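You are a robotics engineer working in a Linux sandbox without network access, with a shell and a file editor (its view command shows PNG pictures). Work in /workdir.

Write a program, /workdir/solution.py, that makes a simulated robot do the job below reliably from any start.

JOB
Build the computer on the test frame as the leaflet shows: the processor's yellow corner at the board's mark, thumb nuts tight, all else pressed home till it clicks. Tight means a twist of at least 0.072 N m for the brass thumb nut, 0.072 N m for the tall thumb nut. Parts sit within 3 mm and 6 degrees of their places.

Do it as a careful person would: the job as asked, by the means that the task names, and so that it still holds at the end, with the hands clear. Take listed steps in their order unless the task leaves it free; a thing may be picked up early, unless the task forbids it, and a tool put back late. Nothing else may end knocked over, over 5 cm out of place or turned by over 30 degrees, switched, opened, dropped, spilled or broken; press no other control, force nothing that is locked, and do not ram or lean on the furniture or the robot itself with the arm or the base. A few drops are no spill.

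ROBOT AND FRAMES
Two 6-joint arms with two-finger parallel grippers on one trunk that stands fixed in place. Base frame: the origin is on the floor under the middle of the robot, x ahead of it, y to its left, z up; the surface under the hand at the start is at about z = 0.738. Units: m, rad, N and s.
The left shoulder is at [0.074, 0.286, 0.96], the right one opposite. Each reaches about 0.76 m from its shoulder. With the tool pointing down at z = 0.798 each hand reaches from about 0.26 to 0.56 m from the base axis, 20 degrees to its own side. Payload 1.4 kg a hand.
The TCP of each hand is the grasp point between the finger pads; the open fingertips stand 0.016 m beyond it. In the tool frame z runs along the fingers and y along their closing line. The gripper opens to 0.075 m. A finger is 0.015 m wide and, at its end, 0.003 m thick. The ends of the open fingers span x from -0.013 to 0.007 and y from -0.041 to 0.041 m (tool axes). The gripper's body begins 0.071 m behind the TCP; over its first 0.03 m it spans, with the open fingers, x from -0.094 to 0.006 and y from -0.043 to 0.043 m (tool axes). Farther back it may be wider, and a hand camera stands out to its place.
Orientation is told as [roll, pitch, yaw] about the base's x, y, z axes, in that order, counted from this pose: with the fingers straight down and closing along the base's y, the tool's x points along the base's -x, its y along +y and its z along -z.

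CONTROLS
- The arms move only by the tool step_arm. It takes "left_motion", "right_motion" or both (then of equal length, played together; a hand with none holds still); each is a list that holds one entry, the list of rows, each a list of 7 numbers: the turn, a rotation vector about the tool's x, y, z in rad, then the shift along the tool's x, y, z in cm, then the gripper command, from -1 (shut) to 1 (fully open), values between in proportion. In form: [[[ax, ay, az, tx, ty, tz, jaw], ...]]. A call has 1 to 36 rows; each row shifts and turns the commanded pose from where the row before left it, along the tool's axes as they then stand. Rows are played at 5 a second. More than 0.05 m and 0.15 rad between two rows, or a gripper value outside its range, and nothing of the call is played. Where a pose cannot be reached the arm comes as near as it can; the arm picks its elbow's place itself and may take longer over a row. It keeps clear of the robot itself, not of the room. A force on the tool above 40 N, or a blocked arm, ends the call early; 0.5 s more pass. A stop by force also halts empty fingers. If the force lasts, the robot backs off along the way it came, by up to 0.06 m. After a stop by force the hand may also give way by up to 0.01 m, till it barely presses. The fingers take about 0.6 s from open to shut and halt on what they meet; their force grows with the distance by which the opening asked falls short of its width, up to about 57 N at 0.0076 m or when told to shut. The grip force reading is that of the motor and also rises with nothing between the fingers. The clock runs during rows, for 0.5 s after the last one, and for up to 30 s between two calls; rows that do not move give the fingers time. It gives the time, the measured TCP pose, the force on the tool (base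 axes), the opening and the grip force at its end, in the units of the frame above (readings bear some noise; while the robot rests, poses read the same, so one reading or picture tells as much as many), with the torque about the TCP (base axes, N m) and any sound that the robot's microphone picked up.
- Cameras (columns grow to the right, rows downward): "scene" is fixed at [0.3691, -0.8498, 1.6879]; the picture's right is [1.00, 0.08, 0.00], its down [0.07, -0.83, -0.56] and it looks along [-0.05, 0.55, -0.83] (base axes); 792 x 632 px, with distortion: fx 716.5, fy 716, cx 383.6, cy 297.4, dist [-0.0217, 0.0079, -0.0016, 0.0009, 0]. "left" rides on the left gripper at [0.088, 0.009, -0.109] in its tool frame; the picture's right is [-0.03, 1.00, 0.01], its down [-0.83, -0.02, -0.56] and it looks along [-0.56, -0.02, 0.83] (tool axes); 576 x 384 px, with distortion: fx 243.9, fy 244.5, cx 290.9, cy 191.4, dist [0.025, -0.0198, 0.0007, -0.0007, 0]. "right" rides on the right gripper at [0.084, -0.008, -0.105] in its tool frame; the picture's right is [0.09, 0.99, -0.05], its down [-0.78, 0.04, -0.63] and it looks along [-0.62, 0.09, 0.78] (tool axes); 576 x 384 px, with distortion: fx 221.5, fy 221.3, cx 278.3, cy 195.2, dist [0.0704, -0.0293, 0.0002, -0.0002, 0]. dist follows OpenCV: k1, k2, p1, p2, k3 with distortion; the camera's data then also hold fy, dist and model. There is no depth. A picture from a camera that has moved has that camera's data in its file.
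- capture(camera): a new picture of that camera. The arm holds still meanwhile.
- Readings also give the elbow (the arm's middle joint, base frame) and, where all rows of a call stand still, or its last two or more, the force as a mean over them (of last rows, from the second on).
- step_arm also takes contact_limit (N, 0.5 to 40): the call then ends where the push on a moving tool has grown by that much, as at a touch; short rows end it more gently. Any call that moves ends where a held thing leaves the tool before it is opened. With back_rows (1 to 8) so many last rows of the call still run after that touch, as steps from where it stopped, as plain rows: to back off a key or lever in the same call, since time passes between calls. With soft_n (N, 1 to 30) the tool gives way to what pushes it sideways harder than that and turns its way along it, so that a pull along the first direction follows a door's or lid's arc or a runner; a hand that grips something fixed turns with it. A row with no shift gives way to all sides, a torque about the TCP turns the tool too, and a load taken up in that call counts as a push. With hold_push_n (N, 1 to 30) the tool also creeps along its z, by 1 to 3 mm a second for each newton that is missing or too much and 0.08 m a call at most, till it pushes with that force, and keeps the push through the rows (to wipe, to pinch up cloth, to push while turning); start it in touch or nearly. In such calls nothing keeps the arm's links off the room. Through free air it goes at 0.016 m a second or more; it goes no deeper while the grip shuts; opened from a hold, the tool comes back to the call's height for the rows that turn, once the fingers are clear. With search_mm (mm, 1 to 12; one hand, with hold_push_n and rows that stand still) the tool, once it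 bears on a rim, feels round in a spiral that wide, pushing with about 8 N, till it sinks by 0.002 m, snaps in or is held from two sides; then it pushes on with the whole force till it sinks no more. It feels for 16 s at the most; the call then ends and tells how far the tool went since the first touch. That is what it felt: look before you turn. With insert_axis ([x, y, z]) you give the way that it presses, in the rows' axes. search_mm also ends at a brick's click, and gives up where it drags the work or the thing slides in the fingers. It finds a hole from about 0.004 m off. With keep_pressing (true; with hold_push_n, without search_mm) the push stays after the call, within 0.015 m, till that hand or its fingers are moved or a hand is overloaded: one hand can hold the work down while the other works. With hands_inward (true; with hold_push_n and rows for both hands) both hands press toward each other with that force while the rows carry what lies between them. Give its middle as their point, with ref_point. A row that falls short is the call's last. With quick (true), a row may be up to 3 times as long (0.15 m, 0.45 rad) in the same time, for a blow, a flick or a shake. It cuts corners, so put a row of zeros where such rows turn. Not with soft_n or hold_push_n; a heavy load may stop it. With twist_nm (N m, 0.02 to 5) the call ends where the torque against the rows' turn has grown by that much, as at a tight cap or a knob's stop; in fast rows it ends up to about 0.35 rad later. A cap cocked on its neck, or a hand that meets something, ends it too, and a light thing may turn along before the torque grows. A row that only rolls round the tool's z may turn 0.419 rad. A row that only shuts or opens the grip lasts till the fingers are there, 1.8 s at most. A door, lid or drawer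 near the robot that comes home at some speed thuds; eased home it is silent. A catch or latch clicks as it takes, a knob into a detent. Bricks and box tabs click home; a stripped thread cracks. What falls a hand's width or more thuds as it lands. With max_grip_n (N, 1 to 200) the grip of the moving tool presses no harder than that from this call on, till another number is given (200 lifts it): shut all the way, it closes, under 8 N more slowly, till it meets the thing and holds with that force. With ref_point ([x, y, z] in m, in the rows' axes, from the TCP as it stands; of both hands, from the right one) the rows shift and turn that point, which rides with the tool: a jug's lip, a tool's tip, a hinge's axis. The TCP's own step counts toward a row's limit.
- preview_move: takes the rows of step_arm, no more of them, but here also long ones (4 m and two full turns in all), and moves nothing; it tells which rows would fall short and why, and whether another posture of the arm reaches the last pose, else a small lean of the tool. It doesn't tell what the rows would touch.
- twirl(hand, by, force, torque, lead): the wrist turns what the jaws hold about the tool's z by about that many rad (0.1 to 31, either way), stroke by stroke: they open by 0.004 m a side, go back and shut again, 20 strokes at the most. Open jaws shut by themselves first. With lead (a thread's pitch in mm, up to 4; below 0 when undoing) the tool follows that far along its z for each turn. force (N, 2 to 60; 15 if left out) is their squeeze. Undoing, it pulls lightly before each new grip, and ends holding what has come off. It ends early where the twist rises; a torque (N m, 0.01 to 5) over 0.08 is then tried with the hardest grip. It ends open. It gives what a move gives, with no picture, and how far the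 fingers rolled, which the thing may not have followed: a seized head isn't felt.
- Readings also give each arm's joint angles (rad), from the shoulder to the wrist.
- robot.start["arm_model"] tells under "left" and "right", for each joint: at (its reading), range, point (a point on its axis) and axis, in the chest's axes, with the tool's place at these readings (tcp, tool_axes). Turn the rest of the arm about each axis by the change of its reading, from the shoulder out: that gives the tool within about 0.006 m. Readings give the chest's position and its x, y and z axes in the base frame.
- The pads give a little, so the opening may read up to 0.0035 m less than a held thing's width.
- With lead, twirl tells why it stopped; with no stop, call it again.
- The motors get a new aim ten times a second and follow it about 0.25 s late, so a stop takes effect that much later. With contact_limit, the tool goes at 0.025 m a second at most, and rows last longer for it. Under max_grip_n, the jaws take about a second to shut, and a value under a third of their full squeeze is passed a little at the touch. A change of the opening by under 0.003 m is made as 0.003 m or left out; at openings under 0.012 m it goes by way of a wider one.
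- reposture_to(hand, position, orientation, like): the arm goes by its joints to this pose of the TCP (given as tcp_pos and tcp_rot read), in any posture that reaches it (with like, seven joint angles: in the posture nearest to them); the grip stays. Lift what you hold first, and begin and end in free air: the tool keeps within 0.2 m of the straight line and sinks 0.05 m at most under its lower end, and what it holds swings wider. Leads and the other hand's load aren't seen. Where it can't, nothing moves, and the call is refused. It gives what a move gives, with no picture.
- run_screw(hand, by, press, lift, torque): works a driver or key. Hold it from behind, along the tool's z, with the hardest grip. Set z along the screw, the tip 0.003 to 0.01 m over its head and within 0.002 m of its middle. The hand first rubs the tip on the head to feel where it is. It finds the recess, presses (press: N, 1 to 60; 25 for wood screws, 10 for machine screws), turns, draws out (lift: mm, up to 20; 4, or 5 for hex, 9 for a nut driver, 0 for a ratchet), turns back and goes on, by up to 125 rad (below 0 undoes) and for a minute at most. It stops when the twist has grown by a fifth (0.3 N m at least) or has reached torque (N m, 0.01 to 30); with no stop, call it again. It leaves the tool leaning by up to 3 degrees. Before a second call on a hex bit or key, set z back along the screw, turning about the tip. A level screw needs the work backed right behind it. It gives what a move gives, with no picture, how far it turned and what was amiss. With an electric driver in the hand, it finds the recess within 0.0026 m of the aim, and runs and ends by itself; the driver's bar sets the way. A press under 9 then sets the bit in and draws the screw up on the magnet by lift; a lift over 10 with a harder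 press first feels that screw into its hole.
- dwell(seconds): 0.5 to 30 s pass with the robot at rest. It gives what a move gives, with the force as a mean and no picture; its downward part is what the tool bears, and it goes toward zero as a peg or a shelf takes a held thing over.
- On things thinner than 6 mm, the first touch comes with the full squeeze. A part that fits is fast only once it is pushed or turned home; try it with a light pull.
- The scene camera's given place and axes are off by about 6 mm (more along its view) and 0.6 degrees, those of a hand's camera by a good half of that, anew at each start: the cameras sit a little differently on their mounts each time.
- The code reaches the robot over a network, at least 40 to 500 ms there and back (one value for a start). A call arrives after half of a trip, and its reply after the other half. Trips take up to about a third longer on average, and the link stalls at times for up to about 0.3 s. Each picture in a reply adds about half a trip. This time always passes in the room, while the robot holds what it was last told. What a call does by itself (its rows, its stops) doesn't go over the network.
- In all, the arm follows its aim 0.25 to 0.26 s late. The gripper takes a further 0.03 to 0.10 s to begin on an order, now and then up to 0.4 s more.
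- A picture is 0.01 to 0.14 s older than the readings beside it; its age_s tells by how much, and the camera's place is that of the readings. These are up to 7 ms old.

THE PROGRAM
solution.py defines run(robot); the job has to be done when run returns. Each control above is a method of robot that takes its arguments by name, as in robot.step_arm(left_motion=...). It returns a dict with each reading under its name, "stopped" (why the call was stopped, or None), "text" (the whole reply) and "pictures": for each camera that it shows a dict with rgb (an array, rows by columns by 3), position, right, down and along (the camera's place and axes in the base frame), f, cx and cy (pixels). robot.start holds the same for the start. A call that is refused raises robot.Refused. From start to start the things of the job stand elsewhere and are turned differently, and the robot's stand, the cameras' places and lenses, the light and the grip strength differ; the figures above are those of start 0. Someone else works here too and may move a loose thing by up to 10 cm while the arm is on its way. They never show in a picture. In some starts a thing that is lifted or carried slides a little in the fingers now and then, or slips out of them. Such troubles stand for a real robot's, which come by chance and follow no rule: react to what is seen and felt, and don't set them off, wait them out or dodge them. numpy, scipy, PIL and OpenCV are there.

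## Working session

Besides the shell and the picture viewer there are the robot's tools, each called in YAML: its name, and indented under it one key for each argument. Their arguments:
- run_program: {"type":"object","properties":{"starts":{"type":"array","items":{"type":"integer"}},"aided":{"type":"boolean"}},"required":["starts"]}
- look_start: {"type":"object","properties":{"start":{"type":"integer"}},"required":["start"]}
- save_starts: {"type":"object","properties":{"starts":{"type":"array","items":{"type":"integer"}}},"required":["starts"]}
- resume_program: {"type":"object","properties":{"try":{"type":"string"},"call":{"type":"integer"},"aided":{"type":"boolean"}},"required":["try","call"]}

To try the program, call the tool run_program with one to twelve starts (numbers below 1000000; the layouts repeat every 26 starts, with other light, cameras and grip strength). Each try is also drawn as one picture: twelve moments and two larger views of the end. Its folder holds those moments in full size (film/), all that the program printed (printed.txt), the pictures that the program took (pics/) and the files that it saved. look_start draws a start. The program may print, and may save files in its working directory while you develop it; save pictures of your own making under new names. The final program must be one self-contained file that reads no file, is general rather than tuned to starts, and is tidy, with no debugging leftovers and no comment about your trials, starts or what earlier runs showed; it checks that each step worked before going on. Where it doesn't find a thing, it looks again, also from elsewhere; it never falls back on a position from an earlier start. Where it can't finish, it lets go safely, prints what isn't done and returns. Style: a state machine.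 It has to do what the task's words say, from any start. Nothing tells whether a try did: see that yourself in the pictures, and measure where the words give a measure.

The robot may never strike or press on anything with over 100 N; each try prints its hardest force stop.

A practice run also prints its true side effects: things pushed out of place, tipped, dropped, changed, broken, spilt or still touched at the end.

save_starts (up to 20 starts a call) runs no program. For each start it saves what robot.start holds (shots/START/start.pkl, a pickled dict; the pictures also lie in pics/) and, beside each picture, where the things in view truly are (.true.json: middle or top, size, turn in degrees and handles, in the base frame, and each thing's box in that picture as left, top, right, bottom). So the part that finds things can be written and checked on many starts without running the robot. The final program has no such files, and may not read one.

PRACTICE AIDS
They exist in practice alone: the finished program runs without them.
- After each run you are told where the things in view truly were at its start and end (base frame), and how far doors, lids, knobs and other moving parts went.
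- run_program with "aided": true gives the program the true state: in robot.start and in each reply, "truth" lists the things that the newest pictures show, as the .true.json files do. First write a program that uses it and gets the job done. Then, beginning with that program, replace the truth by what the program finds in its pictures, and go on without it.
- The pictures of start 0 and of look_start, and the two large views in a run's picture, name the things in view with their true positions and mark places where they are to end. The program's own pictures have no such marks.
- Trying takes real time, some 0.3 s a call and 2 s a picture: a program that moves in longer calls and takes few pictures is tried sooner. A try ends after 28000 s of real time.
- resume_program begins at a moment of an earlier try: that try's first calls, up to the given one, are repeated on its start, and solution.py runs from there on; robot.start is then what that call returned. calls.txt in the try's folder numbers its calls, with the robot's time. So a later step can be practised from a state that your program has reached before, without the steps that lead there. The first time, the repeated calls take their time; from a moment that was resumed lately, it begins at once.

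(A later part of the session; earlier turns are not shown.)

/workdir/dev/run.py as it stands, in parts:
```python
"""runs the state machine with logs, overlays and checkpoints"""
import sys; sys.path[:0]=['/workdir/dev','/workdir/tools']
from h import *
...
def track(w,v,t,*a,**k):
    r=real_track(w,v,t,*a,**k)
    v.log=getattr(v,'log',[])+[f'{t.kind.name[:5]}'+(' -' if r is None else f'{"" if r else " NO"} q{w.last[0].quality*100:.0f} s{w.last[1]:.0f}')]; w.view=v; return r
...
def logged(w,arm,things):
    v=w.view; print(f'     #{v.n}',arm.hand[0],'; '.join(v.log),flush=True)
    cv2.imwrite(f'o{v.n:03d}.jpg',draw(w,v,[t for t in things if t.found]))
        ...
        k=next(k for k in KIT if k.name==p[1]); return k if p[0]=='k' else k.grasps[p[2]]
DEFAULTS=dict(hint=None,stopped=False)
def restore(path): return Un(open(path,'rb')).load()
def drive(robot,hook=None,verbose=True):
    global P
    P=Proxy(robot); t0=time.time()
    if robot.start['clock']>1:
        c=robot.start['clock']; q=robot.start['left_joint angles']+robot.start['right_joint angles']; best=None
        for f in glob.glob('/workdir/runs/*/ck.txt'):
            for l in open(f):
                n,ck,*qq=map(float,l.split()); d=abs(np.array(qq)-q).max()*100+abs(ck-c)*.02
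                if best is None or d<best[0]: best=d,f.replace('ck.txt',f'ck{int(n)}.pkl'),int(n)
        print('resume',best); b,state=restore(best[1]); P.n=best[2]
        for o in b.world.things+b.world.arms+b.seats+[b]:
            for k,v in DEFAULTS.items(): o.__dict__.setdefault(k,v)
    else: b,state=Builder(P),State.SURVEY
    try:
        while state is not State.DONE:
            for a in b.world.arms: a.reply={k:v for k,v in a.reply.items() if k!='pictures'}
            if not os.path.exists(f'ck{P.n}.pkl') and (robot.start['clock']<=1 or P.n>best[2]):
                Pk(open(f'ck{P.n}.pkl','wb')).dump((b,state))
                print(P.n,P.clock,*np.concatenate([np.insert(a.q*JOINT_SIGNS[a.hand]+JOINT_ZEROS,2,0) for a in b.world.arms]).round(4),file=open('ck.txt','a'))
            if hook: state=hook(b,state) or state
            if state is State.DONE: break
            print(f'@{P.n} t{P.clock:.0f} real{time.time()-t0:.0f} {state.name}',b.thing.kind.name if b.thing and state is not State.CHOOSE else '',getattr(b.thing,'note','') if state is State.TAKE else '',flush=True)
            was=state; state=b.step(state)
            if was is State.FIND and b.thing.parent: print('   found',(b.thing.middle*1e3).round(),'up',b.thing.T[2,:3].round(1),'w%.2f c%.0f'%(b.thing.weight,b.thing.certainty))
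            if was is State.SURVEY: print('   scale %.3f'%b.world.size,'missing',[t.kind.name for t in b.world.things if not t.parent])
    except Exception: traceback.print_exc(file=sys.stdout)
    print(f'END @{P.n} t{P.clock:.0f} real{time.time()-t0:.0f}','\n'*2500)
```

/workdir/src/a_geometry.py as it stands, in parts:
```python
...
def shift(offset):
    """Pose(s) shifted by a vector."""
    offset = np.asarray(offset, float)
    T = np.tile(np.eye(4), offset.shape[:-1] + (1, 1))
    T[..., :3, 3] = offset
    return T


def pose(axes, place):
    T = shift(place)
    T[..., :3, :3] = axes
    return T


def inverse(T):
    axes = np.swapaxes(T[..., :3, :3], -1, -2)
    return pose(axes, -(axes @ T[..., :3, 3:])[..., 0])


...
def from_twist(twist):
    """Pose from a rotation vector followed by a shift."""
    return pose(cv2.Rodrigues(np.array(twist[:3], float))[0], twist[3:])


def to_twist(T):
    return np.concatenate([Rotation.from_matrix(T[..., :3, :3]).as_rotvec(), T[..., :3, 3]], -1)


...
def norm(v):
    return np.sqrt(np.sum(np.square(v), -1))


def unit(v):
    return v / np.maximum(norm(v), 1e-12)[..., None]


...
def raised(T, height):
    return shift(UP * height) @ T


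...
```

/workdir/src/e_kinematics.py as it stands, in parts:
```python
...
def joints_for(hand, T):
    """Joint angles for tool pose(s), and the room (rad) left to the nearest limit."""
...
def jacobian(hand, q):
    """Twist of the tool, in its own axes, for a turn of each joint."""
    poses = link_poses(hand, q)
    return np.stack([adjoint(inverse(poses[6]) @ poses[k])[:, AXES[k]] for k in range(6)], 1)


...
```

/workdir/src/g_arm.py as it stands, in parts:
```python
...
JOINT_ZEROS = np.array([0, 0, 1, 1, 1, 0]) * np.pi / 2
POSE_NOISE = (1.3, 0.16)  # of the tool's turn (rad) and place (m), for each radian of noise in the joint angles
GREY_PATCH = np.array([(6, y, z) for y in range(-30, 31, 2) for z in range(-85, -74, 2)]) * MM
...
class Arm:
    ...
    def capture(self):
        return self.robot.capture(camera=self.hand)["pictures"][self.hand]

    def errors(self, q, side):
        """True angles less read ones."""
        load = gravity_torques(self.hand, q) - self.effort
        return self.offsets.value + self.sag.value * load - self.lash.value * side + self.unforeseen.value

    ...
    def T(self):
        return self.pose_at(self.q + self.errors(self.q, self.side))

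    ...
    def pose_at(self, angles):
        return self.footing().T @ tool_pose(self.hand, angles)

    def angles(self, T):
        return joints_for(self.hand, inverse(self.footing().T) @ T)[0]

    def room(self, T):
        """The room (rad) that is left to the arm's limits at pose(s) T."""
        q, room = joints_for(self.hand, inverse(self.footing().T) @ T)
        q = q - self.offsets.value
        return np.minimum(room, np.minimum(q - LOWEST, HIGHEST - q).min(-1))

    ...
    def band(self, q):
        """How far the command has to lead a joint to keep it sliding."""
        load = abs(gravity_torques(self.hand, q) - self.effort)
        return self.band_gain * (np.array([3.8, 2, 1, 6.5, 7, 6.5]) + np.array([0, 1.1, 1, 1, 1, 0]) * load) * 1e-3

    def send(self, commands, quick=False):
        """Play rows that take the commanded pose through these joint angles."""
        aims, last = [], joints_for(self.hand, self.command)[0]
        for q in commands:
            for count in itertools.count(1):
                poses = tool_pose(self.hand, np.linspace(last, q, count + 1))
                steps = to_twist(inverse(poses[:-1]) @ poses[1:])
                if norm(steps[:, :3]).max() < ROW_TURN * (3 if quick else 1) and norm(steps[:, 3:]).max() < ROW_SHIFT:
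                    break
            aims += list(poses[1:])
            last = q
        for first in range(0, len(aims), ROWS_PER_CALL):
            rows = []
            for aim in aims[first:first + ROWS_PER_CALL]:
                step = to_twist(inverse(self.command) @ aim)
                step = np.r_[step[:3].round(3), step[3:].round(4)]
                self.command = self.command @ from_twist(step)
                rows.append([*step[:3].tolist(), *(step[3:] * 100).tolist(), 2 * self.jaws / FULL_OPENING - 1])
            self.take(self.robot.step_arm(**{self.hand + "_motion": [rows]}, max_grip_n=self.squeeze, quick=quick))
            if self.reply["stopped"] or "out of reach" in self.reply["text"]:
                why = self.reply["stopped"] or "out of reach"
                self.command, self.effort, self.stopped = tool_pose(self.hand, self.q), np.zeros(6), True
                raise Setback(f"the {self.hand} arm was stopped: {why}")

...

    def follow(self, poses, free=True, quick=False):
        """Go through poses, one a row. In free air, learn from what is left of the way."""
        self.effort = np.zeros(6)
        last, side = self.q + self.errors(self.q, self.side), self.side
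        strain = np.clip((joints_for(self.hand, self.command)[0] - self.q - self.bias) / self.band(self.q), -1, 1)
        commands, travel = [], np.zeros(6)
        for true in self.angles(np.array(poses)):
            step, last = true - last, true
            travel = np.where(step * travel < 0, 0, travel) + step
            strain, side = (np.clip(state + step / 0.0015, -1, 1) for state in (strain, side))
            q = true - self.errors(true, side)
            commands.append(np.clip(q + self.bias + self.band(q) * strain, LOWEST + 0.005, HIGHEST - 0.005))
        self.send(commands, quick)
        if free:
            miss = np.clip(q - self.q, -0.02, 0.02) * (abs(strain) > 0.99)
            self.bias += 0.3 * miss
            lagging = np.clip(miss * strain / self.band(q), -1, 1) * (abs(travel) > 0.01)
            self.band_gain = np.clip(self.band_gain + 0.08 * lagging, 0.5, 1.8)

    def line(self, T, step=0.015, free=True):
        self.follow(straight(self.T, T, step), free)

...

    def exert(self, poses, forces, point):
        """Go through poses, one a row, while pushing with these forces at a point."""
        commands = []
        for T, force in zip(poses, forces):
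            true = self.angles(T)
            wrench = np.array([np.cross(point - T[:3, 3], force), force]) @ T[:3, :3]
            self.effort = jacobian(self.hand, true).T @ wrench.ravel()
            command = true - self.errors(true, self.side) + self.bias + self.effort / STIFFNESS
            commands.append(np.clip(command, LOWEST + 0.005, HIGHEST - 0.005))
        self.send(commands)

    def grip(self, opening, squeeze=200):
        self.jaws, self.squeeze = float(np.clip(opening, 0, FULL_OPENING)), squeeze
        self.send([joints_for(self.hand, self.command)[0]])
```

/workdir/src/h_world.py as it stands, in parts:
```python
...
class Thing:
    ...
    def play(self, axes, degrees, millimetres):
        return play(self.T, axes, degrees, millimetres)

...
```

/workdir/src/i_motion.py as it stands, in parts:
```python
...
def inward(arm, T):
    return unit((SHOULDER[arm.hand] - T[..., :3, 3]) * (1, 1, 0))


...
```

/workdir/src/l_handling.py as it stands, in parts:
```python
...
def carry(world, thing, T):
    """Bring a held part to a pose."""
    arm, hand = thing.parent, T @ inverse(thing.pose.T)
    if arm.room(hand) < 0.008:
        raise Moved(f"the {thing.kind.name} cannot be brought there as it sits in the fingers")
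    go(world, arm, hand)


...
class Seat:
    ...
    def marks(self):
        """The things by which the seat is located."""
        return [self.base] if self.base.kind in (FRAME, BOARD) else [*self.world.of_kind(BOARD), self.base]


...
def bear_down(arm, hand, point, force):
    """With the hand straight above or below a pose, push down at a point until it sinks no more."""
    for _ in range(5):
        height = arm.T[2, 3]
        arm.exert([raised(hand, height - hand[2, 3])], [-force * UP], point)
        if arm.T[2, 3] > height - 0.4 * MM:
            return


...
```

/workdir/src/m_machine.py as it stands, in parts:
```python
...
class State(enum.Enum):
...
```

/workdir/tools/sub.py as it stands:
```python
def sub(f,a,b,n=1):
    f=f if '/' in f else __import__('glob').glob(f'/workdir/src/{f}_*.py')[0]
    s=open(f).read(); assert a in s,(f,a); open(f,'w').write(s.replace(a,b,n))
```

```bash
cd /workdir && cat > /tmp/e.py <<'E'
import sys; sys.path[:0]=['/workdir/tools']
from sub import sub
s=open('/workdir/src/g_arm.py').read()
a=s.index("    def follow(self"); b=s.index("    def line(self")
s=s[:a]+'''    def course(self, poses):
        """Commands that lead the joints through poses; the angles to be read at the end; and how far each joint will
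        have gone by then since it last turned back."""
        self.effort = np.zeros(6)
        last, side = self.q + self.errors(self.q, self.side), self.side
        strain = np.clip((joints_for(self.hand, self.command)[0] - self.q - self.bias) / self.band(self.q), -1, 1)
        commands, travel = [], np.zeros(6)
        for true in self.angles(np.array(poses)):
            step, last = true - last, true
            travel = np.where(step * travel < 0, 0, travel) + step
            strain, side = (np.clip(state + step / 0.0015, -1, 1) for state in (strain, side))
            q = true - self.errors(true, side)
            commands.append(q + self.bias + self.band(q) * strain)
        return commands, q, travel

    def follow(self, poses, free=True, quick=False):
        """Go through poses, one a row. In free air, learn from what is left of the way."""
        commands, q, travel = self.course(poses)
        self.send(commands, quick)
        if free:
            miss = np.clip(q - self.q, -0.02, 0.02) * (abs(travel) > 0.003)
            self.bias = np.clip(self.bias + 0.3 * miss, -BIAS_LIMITS, BIAS_LIMITS)
            lagging = np.clip(miss * np.sign(travel) / self.band(q), -1, 1) * (abs(travel) > 0.01)
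            self.band_gain = np.clip(self.band_gain + 0.05 * lagging, 0.5, 1.8)

'''+s[b:]
a=s.index("    def exert(self"); b=s.index("    def grip(self")
s=s[:a]+'''    def exert(self, T, force, point, before=()):
        """Push with a force at a point, about a pose that is reached through some others."""
        commands, true = self.course(before)[0] if len(before) else [], self.angles(T)
        J = jacobian(self.hand, true)
        self.effort = J.T @ (np.array([np.cross(point - T[:3, 3], force), force]) @ T[:3, :3]).ravel()
        yielding = np.clip(3 * np.linalg.solve(J, np.r_[0, 0, 0, unit(force) @ T[:3, :3]]), -1, 1)
        self.send([*commands, true - self.errors(true, self.side) + self.bias + self.band(true) * yielding + self.effort / STIFFNESS])

'''+s[b:]
s=s.replace("        for q in commands:\n","        for q in np.clip(commands, LOWEST + 0.005, HIGHEST - 0.005):\n")
s=s.replace("POSE_NOISE = (","BIAS_LIMITS = np.array([4, 16, 18, 15, 12, 6]) * 1e-3\nPOSE_NOISE = (")
open('/workdir/src/g_arm.py','w').write(s)
sub('l',"arm.exert([raised(hand, height - hand[2, 3])], [-force * UP], point)","arm.exert(raised(hand, height - hand[2, 3]), -force * UP, point)")
E
python /tmp/e.py; cat > solution.py <<'E'
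import sys; sys.path[:0]=['/workdir/dev']
from run import *
def hook(b,state):
    w,t,s,arm=b.world,b.thing,b.seat,b.leg.arm; s.way=b.leg.way; mouth=t.kind.mouth*w.size
    def look():
        v=w.look(arm)
        for o in [*s.marks(),t]: w.track(v,o)
    carry(w,t,raised(s.T,mouth+0.014)); look(); look()
    out=-inward(arm,s.T); ax=np.array([out,np.cross(UP,out),UP]); print('q',arm.q.round(2),(arm.band(arm.q)*1e3).round())
    def st(): x=to_twist(inverse(s.T)@t.T); return '%.1f,%.1f,%.1f'%(*(ax@(t.T-s.T)[:3,3]/MM),)+(' %.0f°'%(norm(x[:3])/DEG) if norm(x[:3])>.02 else '')
    for mode in (0,1):
        print('mode',mode,end=' ')
        for k in range(9):
            if k%3==0: want=np.array([(0,2.5,0),(2.5,0,0),(0,0,0)][k//3])*MM@ax; fix=np.zeros(3) if k==0 else fix; print('\n ',end='')
            hand=shift(want+fix+mouth*UP)@s.T@inverse(t.pose.T); hs=np.array([4,6,6,4,2,.5,-1,-2.5])*MM
            if mode==0: path=[raised(hand,h) for h in hs]
            else: path=arm.pose_at(arm.angles(hand)-np.outer(hs/norm((hand[:3,3]-SHOULDER[arm.hand])[:2]),np.eye(6)[1]))
            arm.exert(raised(hand,-.0025),-2*UP,s.T[:3,3],path); a=st(); look(); print('(',a,'>',st(),')',end='')
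            fix+=.5*(want-(t.T-s.T)[:3,3])*(1,1,0)
        print(); arm.line(raised(hand,.012),.004,free=False)
    return State.DONE
def run(robot): drive(robot,hook)
E
```

```text
(no output)
```

resume_program:
  try: "033_start16"
  call: 405
  aided: true

```text
start 16: the program ran to its end; ended at 732 s after 47 calls; force stops 0; side effects: tc guard is still touched; tc fan is still touched; picture: runs/041_start16/film.png
truly, at the start (base frame, m): test frame middle [0.505, 0.079, 0.755], turned -109.0 degrees; mainboard middle [0.599, 0.394, 0.753], turned 113.0 degrees; processor middle [0.506, -0.54, 0.752], turned 94.0 degrees; heat sink middle [0.449, -0.127, 0.755], turned -17.0 degrees; brass thumb nut middle [0.346, 0.13, 0.744], turned -39.0 degrees; brass thumb nut middle [0.315, 0.177, 0.744], turned -137.0 degrees; brass thumb nut middle [0.46, 0.387, 0.744], turned 88.0 degrees; brass thumb nut middle [0.315, -0.179, 0.744], turned -25.0 degrees; storage module middle [0.352, -0.315, 0.745], turned -158.0 degrees; tall thumb nut middle [0.417, -0.202, 0.744], turned 18.0 degrees; tall thumb nut middle [0.39, 0.385, 0.744], turned 148.0 degrees; cooling fan middle [0.604, -0.356, 0.745], turned 79.0 degrees; fan guard middle [0.483, -0.373, 0.743], turned -40.0 degrees; memory module middle [0.59, -0.206, 0.757], turned 113.0 degrees; memory module middle [0.619, -0.194, 0.757], turned 113.0 degrees; network card middle [0.321, -0.1, 0.743], turned 91.0 degrees
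truly, at the end (base frame, m): test frame middle [0.506, 0.079, 0.755], turned -110.0 degrees; mainboard middle [0.506, 0.08, 0.777], turned -110.0 degrees; heat sink middle [0.519, 0.081, 0.787], turned 70.0 degrees; brass thumb nut middle [0.346, 0.13, 0.744], turned -39.0 degrees; brass thumb nut middle [0.315, 0.177, 0.744], turned -137.0 degrees; brass thumb nut middle [0.46, 0.387, 0.744], turned 88.0 degrees; brass thumb nut middle [0.315, -0.179, 0.744], turned -25.0 degrees; storage module middle [0.499, 0.015, 0.771], turned -110.0 degrees; tall thumb nut middle [0.417, -0.202, 0.744], turned 18.0 degrees; tall thumb nut middle [0.39, 0.385, 0.744], turned 148.0 degrees; cooling fan middle [0.519, 0.081, 0.805], turned 160.0 degrees; fan guard middle [0.419, -0.008, 0.76], turned 70.0 degrees; network card middle [0.321, -0.1, 0.743], turned 91.0 degrees; slotted stand middle [0.586, -0.208, 0.744], turned -67.0 degrees; computer leaflet middle [0.799, -0.02, 0.875], turned -98.0 degrees
```

```bash
cd /workdir && grep -v '^$' $(ls -d runs/* | tail -1)/printed.txt | cut -c1-400
```

```text
resume (np.float64(0.15600000000000705), '/workdir/runs/033_start16/ck405.pkl', 405)
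q [ 0.69  1.06 -0.79 -0.82  0.22  0.49] [ 5. 21.  9.  6.  7.  6.]
mode 0 
 ( 0.2,1.0,9.8 > -8.5,7.5,9.0 )( -6.2,1.0,8.2 1° > -8.5,3.6,7.8 3° )( -13.0,0.1,4.3 1° > -12.7,-0.4,5.1 6° )
 ( -30.0,-5.0,4.4 2° > -29.5,-1.6,4.5 7° )( -39.0,-2.1,3.9 4° > -37.7,-0.8,4.2 6° )( -41.9,0.3,4.3 5° > -41.8,-0.1,4.0 5° )
 ( -54.9,6.8,-10.7 1° > -54.9,6.9,-10.7 1° )( -43.1,1.3,-1.1 4° > -41.1,-0.6,-0.3 14° )( -97.2,-0.4,-29.7 > -96.1,-0.3,-30.7 9° )
mode 1 
 ( -135.6,-1.1,-37.4 > -134.3,3.5,-38.3 )( -117.6,1.2,-30.3 3° > -117.8,-4.6,-30.3 3° )( -121.6,-2.2,-34.5 2° > -119.4,3.9,-32.1 2° )
 ( -114.1,0.6,-34.1 3° > -117.9,-4.0,-36.8 4° )( -125.1,-5.1,-47.5 2° > -125.1,-1.0,-47.1 2° )( -124.6,-0.9,-47.5 2° > -125.2,-7.9,-48.4 4° )
 ( -136.5,-6.6,-60.2 1° > -136.5,-6.6,-60.2 1° )( -128.1,-6.8,-52.1 4° > -128.0,-3.6,-51.6 4° )( -128.0,-4.1,-52.4 4° > -127.7,-3.1,-52.2 4° )
END @452 t732 real170 
```

```bash
cd /workdir && cat tools/o.py | head -9; python tools/o.py 2 1.6 033_start16:408:290,200,150 033_start16:426:290,200,150
```

```text
"""o.py cols scale run:call[:x,y,half] ... -> v/a.png"""
import sys,glob,cv2,numpy as np
c,s=int(sys.argv[1]),float(sys.argv[2]); ims=[]
for a in sys.argv[3:]:
    r,n,*k=a.split(':'); d=sorted(glob.glob(f'/workdir/runs/*{r}' if '_' in r else f'/workdir/runs/*_start{r}'))[-1]; im=cv2.imread(f'{d}/o{int(n):03d}.jpg')
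    if k: x,y,h=map(int,k[0].split(',')); im=cv2.getRectSubPix(im,(3*h,2*h),(x,y))
    im=cv2.resize(im,(int(576*s),int(384*s)),interpolation=cv2.INTER_AREA); cv2.putText(im,f'{r}:{n}',(4,14),0,.5,(0,255,255),1); ims.append(im)
while len(ims)%c: ims.append(ims[0]*0)
cv2.imwrite('/workdir/v/a.png',np.vstack([np.hstack(ims[i:i+c]) for i in range(0,len(ims),c)]))
```

View /workdir/v/a.png

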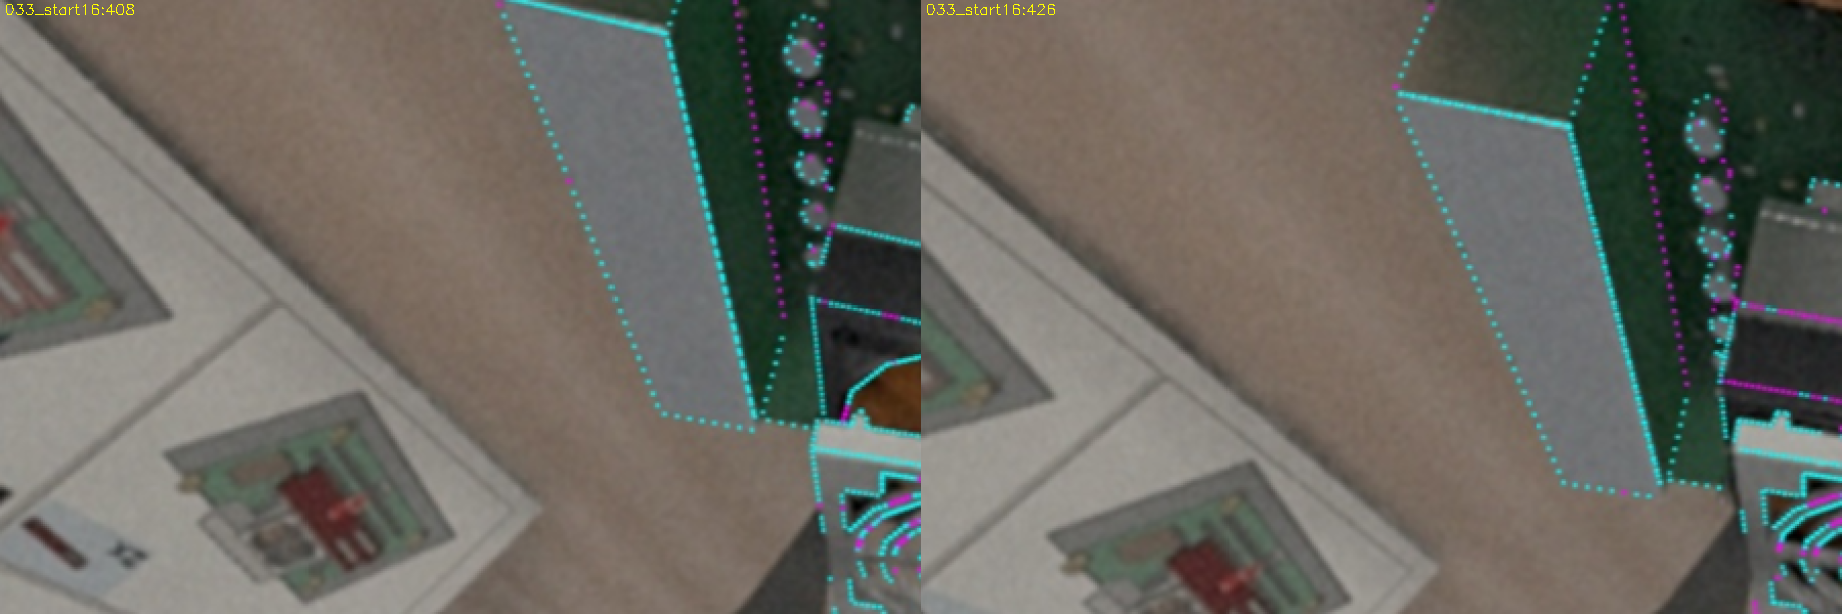

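```bash
cd /workdir && python tools/o.py 2 1.1 033_start16:408:640,330,170 033_start16:426:640,330,170
```

```text
(no output)
```

View /workdir/v/a.png

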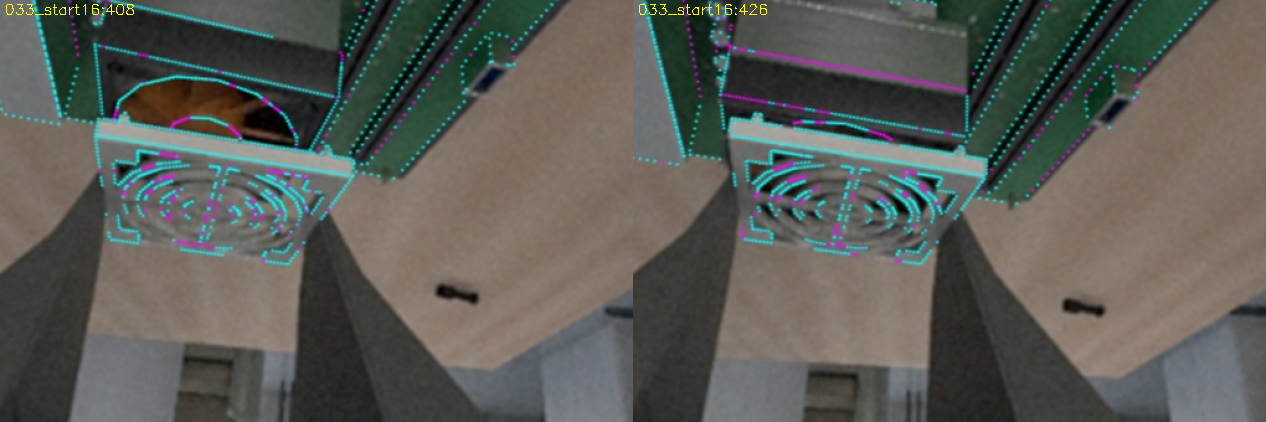

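```bash
cd /workdir && cat > solution.py <<'E'
import sys; sys.path[:0]=['/workdir/dev']
from run import *
def hook(b,state):
    w,t,s,arm=b.world,b.thing,b.seat,b.leg.arm; s.way=b.leg.way; mouth=t.kind.mouth*w.size; H=t.pose.T.copy(); S=s.T
    def look():
        v=w.look(arm)
        for o in [*s.marks(),t]: w.track(v,o)
        logged(w,arm,[*s.marks(),t]); print((to_twist(inverse(H)@t.pose.T)*1e3).round(),(to_twist(inverse(S)@s.T)*1e3).round(),st())
    out=-inward(arm,s.T); ax=np.array([out,np.cross(UP,out),UP])
    def st(): x=to_twist(inverse(s.T)@t.T); return '%.1f,%.1f,%.1f'%(*(ax@(t.T-s.T)[:3,3]/MM),)+(' %.0f°'%(norm(x[:3])/DEG) if norm(x[:3])>.02 else '')
    carry(w,t,raised(s.T,mouth+0.014)); look(); look()
    for k in range(2):
        hand=shift(np.array([0,2.5,0])*MM@ax+mouth*UP)@s.T@inverse(t.pose.T); hs=np.array([4,6,6,4,2,.5,-1,-2.5])*MM
        path=[raised(hand,h) for h in hs]; print('room',arm.room(np.array(path)).round(2))
        arm.exert(raised(hand,-.0025),-2*UP,s.T[:3,3],path); print(st()); look()
    return State.DONE
def run(robot): drive(robot,hook)
E
```

```text
(no output)
```

resume_program:
  try: "033_start16"
  call: 405
  aided: true

```text
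start 16: the program ran to its end; ended at 629 s after 8 calls; force stops 0; side effects: tc fan is still touched; tc guard is still touched; picture: runs/042_start16/film.png
truly, at the start (base frame, m): test frame middle [0.505, 0.079, 0.755], turned -109.0 degrees; mainboard middle [0.599, 0.394, 0.753], turned 113.0 degrees; processor middle [0.506, -0.54, 0.752], turned 94.0 degrees; heat sink middle [0.449, -0.127, 0.755], turned -17.0 degrees; brass thumb nut middle [0.346, 0.13, 0.744], turned -39.0 degrees; brass thumb nut middle [0.315, 0.177, 0.744], turned -137.0 degrees; brass thumb nut middle [0.46, 0.387, 0.744], turned 88.0 degrees; brass thumb nut middle [0.315, -0.179, 0.744], turned -25.0 degrees; storage module middle [0.352, -0.315, 0.745], turned -158.0 degrees; tall thumb nut middle [0.417, -0.202, 0.744], turned 18.0 degrees; tall thumb nut middle [0.39, 0.385, 0.744], turned 148.0 degrees; cooling fan middle [0.604, -0.356, 0.745], turned 79.0 degrees; fan guard middle [0.483, -0.373, 0.743], turned -40.0 degrees; memory module middle [0.59, -0.206, 0.757], turned 113.0 degrees; memory module middle [0.619, -0.194, 0.757], turned 113.0 degrees; network card middle [0.321, -0.1, 0.743], turned 91.0 degrees
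truly, at the end (base frame, m): test frame middle [0.505, 0.079, 0.755], turned -109.0 degrees; mainboard middle [0.505, 0.078, 0.777], turned -109.0 degrees; heat sink middle [0.517, 0.08, 0.787], turned 71.0 degrees; brass thumb nut middle [0.346, 0.13, 0.744], turned -39.0 degrees; brass thumb nut middle [0.315, 0.177, 0.744], turned -137.0 degrees; brass thumb nut middle [0.46, 0.387, 0.744], turned 88.0 degrees; brass thumb nut middle [0.315, -0.179, 0.744], turned -25.0 degrees; storage module middle [0.498, 0.014, 0.771], turned -110.0 degrees; tall thumb nut middle [0.417, -0.202, 0.744], turned 18.0 degrees; tall thumb nut middle [0.39, 0.385, 0.744], turned 148.0 degrees; cooling fan middle [0.517, 0.08, 0.805], turned 161.0 degrees; fan guard middle [0.502, 0.07, 0.816], turned 70.0 degrees; network card middle [0.321, -0.1, 0.743], turned 91.0 degrees; slotted stand middle [0.586, -0.208, 0.744], turned -67.0 degrees; computer leaflet middle [0.799, -0.02, 0.875], turned -98.0 degrees
```

```bash
cd /workdir && grep -v '^$' $(ls -d runs/* | tail -1)/printed.txt | cut -c1-400
```

```text
resume (np.float64(0.15600000000000705), '/workdir/runs/033_start16/ck405.pkl', 405)
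     #408 r mainb q65 s16; cooli q67 s109; fan g q60 s88
[-2.  2.  2. -1.  0. -1.] [26. 52. 17. -1. -1. -2.] -1.9,5.0,20.1 3°
     #409 r mainb q67 s2; cooli q69 s7; fan g q58 s0
[-2.  3.  2. -1.  0. -1.] [37. 72. 18. -1. -1. -3.] -2.5,4.6,20.9 4°
room [-0.16 -0.16 -0.16 -0.16 -0.15 -0.15 -0.1  -0.06]
0.8,0.7,8.3
     #411 r mainb q61 s310; cooli q67 s36; fan g q67 s106
[-16. -52.   2.  -1.   0.  -0.] [ 34.  74.  -6.   4. -10.  -2.] -8.4,6.2,7.3 4°
room [-0.34 -0.34 -0.34 -0.34 -0.33 -0.33 -0.33 -0.33]
-17.9,2.0,4.6 1°
     #413 r mainb q66 s24; cooli q68 s12; fan g q68 s246
[ -20. -129.    2.    0.    0.   -0.] [ 31.  69.  -6.   5. -12.  -2.] -18.3,3.6,5.4 5°
END @413 t629 real19 
```

```bash
cd /workdir && python tools/o.py 2 1.1 042_start16:409:560,270,80 042_start16:411:560,270,80
```

```text
(no output)
```

View /workdir/v/a.png

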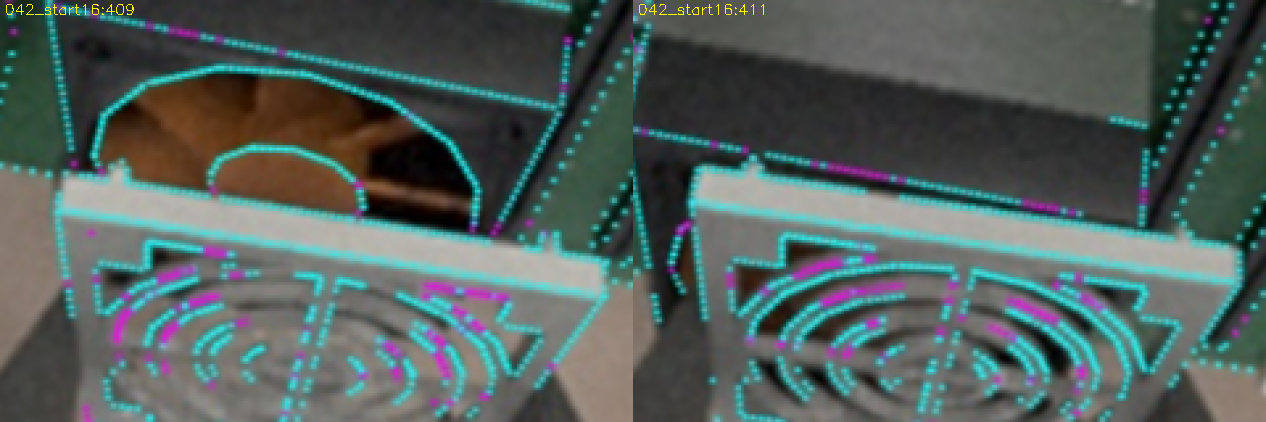

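```bash
cd /workdir && sed -n 94,248p src/d_vision.py
```

```text
class Outline:
    """Points on the edges of a shape that show in a view, each with the picture's edges near it."""

    def __init__(self, view, shape, T, others, reach, limit=450):
        self.view = view
        self.spread_points(shape, T, limit)
        if len(self.points):
            self.keep_clear_points(shape, T, others)
        if len(self.points):
            self.find_edges(reach)

    def select(self, keep):
        for name in ("points", "pixels", "normals", "edge", "along"):
            setattr(self, name, getattr(self, name)[keep])

    def spread_points(self, shape, T, limit):
        view = self.view
        front = (shape.normals @ inverse(T)[:3, 3] > shape.offsets)[shape.sides]
        edges = np.flatnonzero((front.any(1) & shape.sharp) | (front[:, 0] != front[:, 1]))
        ends = apply(T, shape.ends[edges])
        ahead = ends[:, :, 2].min(1) > 0.01
        edges, ends = edges[ahead], ends[ahead]
        spans = np.diff(view.project(ends), axis=1)[:, 0]
        lengths = np.minimum(norm(spans), 500)
        total = np.cumsum(lengths)
        self.spacing = max(1.5, lengths.sum() / (2 * limit))
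        stations = np.arange(self.spacing / 2, lengths.sum(), self.spacing)
        k = np.minimum(np.searchsorted(total, stations), len(edges) - 1)
        share = 1 - (total[k] - stations) / lengths[k]
        self.along = share * ends[k, 0, 2] / (share * ends[k, 0, 2] + (1 - share) * ends[k, 1, 2])
        self.edge = edges[k]
        a, b = shape.ends[self.edge, 0], shape.ends[self.edge, 1]
        self.points = a + (b - a) * self.along[:, None]
        self.pixels = view.project(apply(T, self.points))
        self.normals = unit(spans[k]) @ np.array([[0, 1.0], [-1.0, 0]])
        self.select(view.valid[view.cells(self.pixels)])

    def keep_clear_points(self, shape, T, others):
        """Drop points that are hidden, lie on a seam, or have another edge right beside them."""
        probes = self.pixels[:, None] + np.array([-1.9, -0.15, 0.15, 1.9])[:, None] * self.normals[:, None]
        body, face, material = self.view.cast([(shape, T), *others], probes)
        face = np.where(body == 0, face, 0)
        own = (body == 0) & (shape.owner[face] == shape.owner[shape.sides[self.edge, :1]])
        alike = material[:, 1] == material[:, 2]
        flush = (body[:, 1] == body[:, 2]) & ((shape.normals[face[:, 1]] * shape.normals[face[:, 2]]).sum(1) > 0.8)
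        clean = (material[:, 0] == material[:, 1]) & (material[:, 2] == material[:, 3])
        broad = (face[:, 0] == face[:, 1]) & (face[:, 2] == face[:, 3])
        keep = (own[:, 1] | own[:, 2]) & clean & ~(alike & (flush | ~broad))
        self.select(keep)
        self.materials = material[keep, 1:3]
        self.outward = own[keep, 1].astype(float) - own[keep, 2]
        self.trust = np.where(alike[keep] | (self.materials == MATERIAL["mirror"]).any(1), 0.25, 1.0)

    def find_edges(self, reach):
        """The few likeliest edges across each point: their offsets (px) and how well they suit."""
        view = self.view
        offsets = np.arange(-int(reach) - 3, int(reach) + 4)
        line = self.pixels[:, None] + offsets[:, None] * self.normals[:, None]
        beside = (self.normals @ np.array([[0, 1.0], [-1.0, 0]]))[:, None]
        rgb = (view.sample(line - beside) + view.sample(line) + view.sample(line + beside)) / 3
        slope = norm(rgb[:, 2:] - rgb[:, :-2])
        before, here, after = slope[:, :-2], slope[:, 1:-1], slope[:, 2:]
        features = colour_features(rgb)
        one, other = (view.likeness(features, self.materials[:, k, None]) for k in (0, 1))
        leaning = np.clip(one - other, -3, 3)
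        suits = 1 / (1 + np.exp(leaning[:, 4:] - leaning[:, :-4]))
        for side in (one[:, :-4], other[:, 4:]):
            suits *= 0.3 + 0.7 / (1 + np.exp(-side - 1))
        contrast = here / (rgb[:, 2:-2].mean(-1) + 25)
        merit = suits * contrast ** 2 / (contrast ** 2 + 0.15 ** 2) * ((here >= before) & (here > after))
        place = offsets[2:-2] + np.clip(0.5 * (after - before) / np.maximum(2 * here - before - after, 1e-6), -1, 1)
        best = np.argsort(-merit, axis=1)[:, :4]
        self.offsets, self.merit = np.take_along_axis(place, best, 1), np.take_along_axis(merit, best, 1)

    def pull(self, T, blur):
        """How far the picture's edges lie from the points at pose T (px), and how sure each is."""
        moved = ((self.view.project(apply(T, self.points)) - self.pixels) * self.normals).sum(1)
        misses = self.offsets - moved[:, None]
        votes = self.merit * np.exp(-0.5 * np.square(misses / blur))
        total = votes.sum(1)
        return (votes * misses).sum(1) / (total + 1e-9), total / (total + 0.15)

    def motion(self, T):
        """Pixels that each point moves across its edge for a twist of the shape in its own axes."""
        seen = apply(T, self.points)
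        across = self.normals * self.view.focal / seen[:, 2:]
        direction = np.c_[across, -(across * seen[:, :2]).sum(1) / seen[:, 2]] @ T[:3, :3]
        return np.c_[np.cross(self.points, direction), direction]

    def weights(self, sure):
        """Points on one edge err together, so a long edge counts for little more than a short one."""
        company = np.minimum(np.bincount(self.edge, sure)[self.edge], 50 / self.spacing)
        return sure * self.trust / (0.3 ** 2 + company * 0.2 ** 2)

    def equations(self, T, blur):
        """Normal equations for a twist of the pose. The outline as a whole may look a little fat or thin."""
        miss, sure = self.pull(T, blur)
        rows = np.c_[self.motion(T), self.outward]
        weighted = rows.T * self.weights(sure) / max(1.0, blur)
        H, g = weighted @ rows, weighted @ miss
        link = H[:6, 6] / (H[6, 6] + 1 / 0.2 ** 2)
        return H[:6, :6] - np.outer(link, H[6, :6]), g[:6] - link * g[6]

    def agreement(self, T):
        """Share of the outline that the picture bears out."""
        return float(self.pull(T, 0.8)[1] @ self.trust / (self.trust.sum() + 2))


class Fit:
    """Pose of a shape in a view, refined from a guess with a given spread (covariance of its twist)."""

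    def __init__(self, view, shape, guess, spread, others=(), reaches=(8, 4, 2)):
        self.pose, self.information, self.quality, self.length = guess, np.zeros((6, 6)), 0.0, 0.0
        self.gradient, self.radius = np.zeros(6), shape.radius
        prior = np.linalg.inv(spread)
        for reach in reaches:
            self.outline = Outline(view, shape, self.pose, others, reach, 450 if reach < 4 else 250)
            if len(self.outline.points) < 6:
                return
            for blur in np.geomspace(0.6 * reach, max(0.2 * reach, 0.6), 5):
                H, g = self.outline.equations(self.pose, blur)
                step = np.linalg.solve(H + prior, g - prior @ to_twist(inverse(guess) @ self.pose))
                self.pose = self.pose @ from_twist(step)
        self.information, self.gradient = H, g - H @ step
        self.quality = self.outline.agreement(self.pose)
        self.length = self.outline.trust.sum() * self.outline.spacing

    def resize(self, shape):
        """A larger shape looks the same from as much farther away."""
        self.pose, self.radius = pose(self.pose[:3, :3], self.pose[:3, 3] * shape.radius / self.radius), shape.radius


def search(view, shape, guess, doubt, others):
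    """The best of as many fits, from scattered guesses, as the doubt about the pose calls for."""
    middle = adjoint(shift(-shape.middle)) @ doubt @ adjoint(shift(-shape.middle)).T
    astray = np.sqrt(np.trace(middle[3:, 3:]) + np.trace(middle[:3, :3]) * shape.radius ** 2 / 3)
    pixels = astray * view.focal[0] / max(norm(apply(guess, shape.middle[None])[0]), 0.05)
    reaches = [reach for reach in (20, 10) if reach < 2.5 * pixels] + [5, 3, 2]
    scatter = np.random.default_rng(0).normal(size=(int(min(pixels, 16)), 6)) @ np.linalg.cholesky(doubt).T
    best = Fit(view, shape, guess, doubt, others, reaches)
    for twist in scatter[2:]:
        if best.quality > 0.6 or not best.length:
            break
        fit = Fit(view, shape, guess @ from_twist(0.8 * twist), doubt, others, reaches)
        best = max(best, fit, key=lambda f: f.quality)
    return best


# ---------------------------------------------------------------------------------------------
# Spotting a part anywhere on the table by the pattern of its colours
# ---------------------------------------------------------------------------------------------

CELLS, SPAN = 20, 1.25
ELEVATIONS = np.array([24, 31, 40, 50, 62, 78]) * DEG
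```

```bash
cd /workdir && cat > /tmp/e.py <<'E'
import sys; sys.path[:0]=['/workdir/tools']
from sub import sub
sub('e',"""    stretch = bend - 0.15 - np.maximum(cosine - 1, 0)
    return q, np.minimum(np.minimum(q - LOWEST, HIGHEST - q).min(-1), stretch)""","""    return q, np.minimum(np.minimum(q - LOWEST, HIGHEST - q).min(-1), 0.65 * (0.989 - cosine))""")
sub('h',"""        return self.play(shift(self.middle), (0.5, 0.5, 5), (4, 4, 0.5))""","""        if self.seated and self.kind is not BOARD:
            return self.play(shift(self.middle), (0.01, 0.01, 1), (1, 1, 0.1))
        tilt = 1.5 if isinstance(self.parent, Thing) else self.kind.wobble
        return self.play(shift(self.middle), (tilt, tilt, 5), (4, 4, min(tilt, 1)))""")
sub('h',"""        self.parent = self.grasp = self.hint = None
""","""        self.parent, self.grasp, self.hint, self.seated = None, None, None, False
""")
sub('m',"        seat.done = True\n","        seat.done = thing.seated = True\n")
sub('j',"        self.count = len(self.grips.grasps)\n","        self.count, self.ending = len(self.grips.grasps), 1.5 * self.ending\n")
E
python /tmp/e.py; sed -i 's/^DEFAULTS=dict(/DEFAULTS=dict(seated=False,/' dev/run.py; sed -i 's/^    else: b,state=Builder(P),State.SURVEY/        for s in b.seats:\n            if s.done and s.part: s.part.seated=True\n&/' dev/run.py
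cat > solution.py <<'E'
import sys; sys.path[:0]=['/workdir/dev']
from run import *
def hook(b,state):
    w,t,s,arm=b.world,b.thing,b.seat,b.leg.arm; s.way=b.leg.way; mouth=t.kind.mouth*w.size
    def look():
        v=w.look(arm)
        for o in [*s.marks(),t]: w.track(v,o)
    carry(w,t,raised(s.T,mouth+0.014)); look(); print(list(arm.robot.capture(camera='left')))
    out=-inward(arm,s.T); ax=np.array([out,np.cross(UP,out),UP]); print('q',arm.q.round(2),(arm.band(arm.q)*1e3).round())
    def st(): x=to_twist(inverse(s.T)@t.T); return '%.1f,%.1f,%.1f'%(*(ax@(t.T-s.T)[:3,3]/MM),)+(' %.0f°'%(norm(x[:3])/DEG) if norm(x[:3])>.02 else '')
    for mode in (0,1):
        print('mode',mode,end=' ')
        for k in range(9):
            if k%3==0: want=np.array([(0,2.5,0),(-2.5,0,0),(0,0,0)][k//3])*MM@ax; fix=np.zeros(3) if k==0 else fix; print('\n ',end='')
            hand=shift(want+fix+mouth*UP)@s.T@inverse(t.pose.T); hs=np.array([4,6,6,4,2,.5,-1,-2.5])*MM
            if arm.room(hand)<.01: print('far'); return State.DONE
            if mode==0: path=[raised(hand,h) for h in hs]
            else: path=arm.pose_at(arm.angles(hand)-np.outer(hs/norm((hand[:3,3]-SHOULDER[arm.hand])[:2]),np.eye(6)[1]))
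            arm.exert(raised(hand,-.0025),-2*UP,s.T[:3,3],path); a=st(); look(); print('(',a,'>',st(),')',end='')
            fix=np.clip(fix+.5*(want-(t.T-s.T)[:3,3])*(1,1,0),-.003,.003)
        print(); arm.line(raised(hand,.012),.004,free=False)
    return State.DONE
def run(robot): drive(robot,hook)
E
```

```text
(no output)
```

resume_program:
  try: "033_start16"
  call: 405
  aided: true

```text
start 16: the program ran to its end; ended at 684 s after 42 calls; force stops 0; side effects: tc guard is still touched; picture: runs/043_start16/film.png
truly, at the start (base frame, m): test frame middle [0.505, 0.079, 0.755], turned -109.0 degrees; mainboard middle [0.599, 0.394, 0.753], turned 113.0 degrees; processor middle [0.506, -0.54, 0.752], turned 94.0 degrees; heat sink middle [0.449, -0.127, 0.755], turned -17.0 degrees; brass thumb nut middle [0.346, 0.13, 0.744], turned -39.0 degrees; brass thumb nut middle [0.315, 0.177, 0.744], turned -137.0 degrees; brass thumb nut middle [0.46, 0.387, 0.744], turned 88.0 degrees; brass thumb nut middle [0.315, -0.179, 0.744], turned -25.0 degrees; storage module middle [0.352, -0.315, 0.745], turned -158.0 degrees; tall thumb nut middle [0.417, -0.202, 0.744], turned 18.0 degrees; tall thumb nut middle [0.39, 0.385, 0.744], turned 148.0 degrees; cooling fan middle [0.604, -0.356, 0.745], turned 79.0 degrees; fan guard middle [0.483, -0.373, 0.743], turned -40.0 degrees; memory module middle [0.59, -0.206, 0.757], turned 113.0 degrees; memory module middle [0.619, -0.194, 0.757], turned 113.0 degrees; network card middle [0.321, -0.1, 0.743], turned 91.0 degrees
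truly, at the end (base frame, m): test frame middle [0.505, 0.079, 0.755], turned -109.0 degrees; mainboard middle [0.505, 0.079, 0.777], turned -110.0 degrees; heat sink middle [0.517, 0.08, 0.787], turned 70.0 degrees; brass thumb nut middle [0.346, 0.13, 0.744], turned -39.0 degrees; brass thumb nut middle [0.315, 0.177, 0.744], turned -137.0 degrees; brass thumb nut middle [0.46, 0.387, 0.744], turned 88.0 degrees; brass thumb nut middle [0.315, -0.179, 0.744], turned -25.0 degrees; storage module middle [0.498, 0.014, 0.771], turned -110.0 degrees; tall thumb nut middle [0.417, -0.202, 0.744], turned 18.0 degrees; tall thumb nut middle [0.39, 0.385, 0.744], turned 148.0 degrees; cooling fan middle [0.517, 0.08, 0.805], turned 160.0 degrees; fan guard middle [0.517, 0.081, 0.827], turned 69.0 degrees; network card middle [0.321, -0.1, 0.743], turned 91.0 degrees; computer leaflet middle [0.799, -0.02, 0.875], turned -98.0 degrees; slotted stand middle [0.586, -0.208, 0.744], turned -67.0 degrees
```

```bash
cd /workdir && grep -v '^$' $(ls -d runs/* | tail -1)/printed.txt | cut -c1-400
```

```text
resume (np.float64(0.15600000000000705), '/workdir/runs/033_start16/ck405.pkl', 405)
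['stopped', 'text', 'taken', 'truth', 'pictures']
q [ 0.69  1.06 -0.79 -0.82  0.22  0.49] [ 5. 21.  9.  6.  7.  6.]
mode 0 
 ( 0.1,5.8,3.0 > 0.1,2.3,5.6 )( 0.4,1.9,5.0 > -0.7,5.7,5.3 )( 0.8,3.4,5.3 > 0.0,-0.8,4.0 2° )
 ( -2.6,-1.4,4.3 > -1.9,2.6,4.9 )( -3.2,1.7,4.8 > -2.9,-2.2,4.9 )( -2.3,-1.7,4.6 > -0.5,3.9,5.0 )
 ( -0.6,-0.3,4.4 > -1.1,-4.6,4.8 )( 0.1,-1.7,5.2 > -0.9,2.4,5.2 )( -0.0,1.7,4.4 > 2.1,-1.9,4.5 5° )
mode 1 
 ( -0.9,0.5,5.2 > -0.8,2.8,5.5 )( 0.3,3.3,4.6 > 0.1,2.3,5.4 )( 0.4,3.2,5.6 > 0.1,2.9,5.7 )
 ( -2.1,1.4,4.5 > -3.2,0.1,5.2 )( -1.2,0.9,6.3 > -0.6,0.5,6.2 )( -3.1,0.2,4.4 > -3.9,3.0,5.8 5° )
 ( 4.2,-1.2,7.4 > 2.5,-3.5,6.9 2° )( 0.5,-1.4,6.4 > 0.2,-1.4,6.5 )( -0.2,-0.1,5.6 > -0.3,-0.8,6.1 )
END @447 t684 real99 
```

```bash
cd /workdir && cat > /tmp/e.py <<'E'
import sys; sys.path[:0]=['/workdir/tools']
from sub import sub
sub('g','''    def band(self, q):''','''    def unswung(self, T, point):
        """T tipped a little about a point, so that the first joint, which has much play, need not move."""
        def tipped(angle):
            return shift(point) @ from_twist(np.r_[angle * outward, 0, 0, 0]) @ shift(-point) @ T

        outward, swing = unit((point - SHOULDER[self.hand]) * (1, 1, 0)), self.angles(T)[0]
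        angle = 0.01 * (self.angles(self.T)[0] - swing) / (self.angles(tipped(0.01))[0] - swing)
        return tipped(angle) if abs(angle) < 0.025 else T

    def band(self, q):''')
sub('g',"""            commands.append(q + self.bias + self.band(q) * strain)""","""            strain[0] *= abs(travel[0]) > 0.0005
            commands.append(q + self.bias + self.band(q) * strain)""")
E
python /tmp/e.py
python - <<'E'
s=open('/workdir/solution.py').read()
s=s.replace("; print(list(arm.robot.capture(camera='left')))","; arm.line(raised(s.T,mouth+0.008)@inverse(t.pose.T),.002); look()").replace("            if mode==0: path","            hand=arm.unswung(hand,s.T[:3,3])\n            if mode==0: path").replace("(0,2.5,0),(-2.5,0,0),(0,0,0)","(-2,1,0),(-2,-1,0),(0,0,0)")
open('/workdir/solution.py','w').write(s)
E
```

```text
(no output)
```

resume_program:
  try: "033_start16"
  call: 405
  aided: true

```text
start 16: the program ran to its end; ended at 687 s after 43 calls; force stops 0; side effects: tc fan is still touched; tc guard is still touched; picture: runs/044_start16/film.png
truly, at the start (base frame, m): test frame middle [0.505, 0.079, 0.755], turned -109.0 degrees; mainboard middle [0.599, 0.394, 0.753], turned 113.0 degrees; processor middle [0.506, -0.54, 0.752], turned 94.0 degrees; heat sink middle [0.449, -0.127, 0.755], turned -17.0 degrees; brass thumb nut middle [0.346, 0.13, 0.744], turned -39.0 degrees; brass thumb nut middle [0.315, 0.177, 0.744], turned -137.0 degrees; brass thumb nut middle [0.46, 0.387, 0.744], turned 88.0 degrees; brass thumb nut middle [0.315, -0.179, 0.744], turned -25.0 degrees; storage module middle [0.352, -0.315, 0.745], turned -158.0 degrees; tall thumb nut middle [0.417, -0.202, 0.744], turned 18.0 degrees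; tall thumb nut middle [0.39, 0.385, 0.744], turned 148.0 degrees; cooling fan middle [0.604, -0.356, 0.745], turned 79.0 degrees; fan guard middle [0.483, -0.373, 0.743], turned -40.0 degrees; memory module middle [0.59, -0.206, 0.757], turned 113.0 degrees; memory module middle [0.619, -0.194, 0.757], turned 113.0 degrees; network card middle [0.321, -0.1, 0.743], turned 91.0 degrees
truly, at the end (base frame, m): test frame middle [0.505, 0.079, 0.755], turned -109.0 degrees; mainboard middle [0.505, 0.078, 0.777], turned -109.0 degrees; processor middle [0.517, 0.079, 0.769], turned -109.0 degrees; heat sink middle [0.516, 0.078, 0.791], turned 71.0 degrees; brass thumb nut middle [0.346, 0.13, 0.744], turned -39.0 degrees; brass thumb nut middle [0.315, 0.177, 0.744], turned -137.0 degrees; brass thumb nut middle [0.46, 0.387, 0.744], turned 88.0 degrees; brass thumb nut middle [0.315, -0.179, 0.744], turned -25.0 degrees; storage module middle [0.498, 0.014, 0.771], turned -110.0 degrees; tall thumb nut middle [0.417, -0.202, 0.744], turned 18.0 degrees; tall thumb nut middle [0.39, 0.385, 0.744], turned 148.0 degrees; cooling fan middle [0.516, 0.078, 0.809], turned 161.0 degrees; fan guard middle [0.515, 0.078, 0.818], turned 71.0 degrees; network card middle [0.321, -0.1, 0.743], turned 91.0 degrees; computer leaflet middle [0.799, -0.02, 0.875], turned -98.0 degrees; slotted stand middle [0.586, -0.208, 0.744], turned -67.0 degrees
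```

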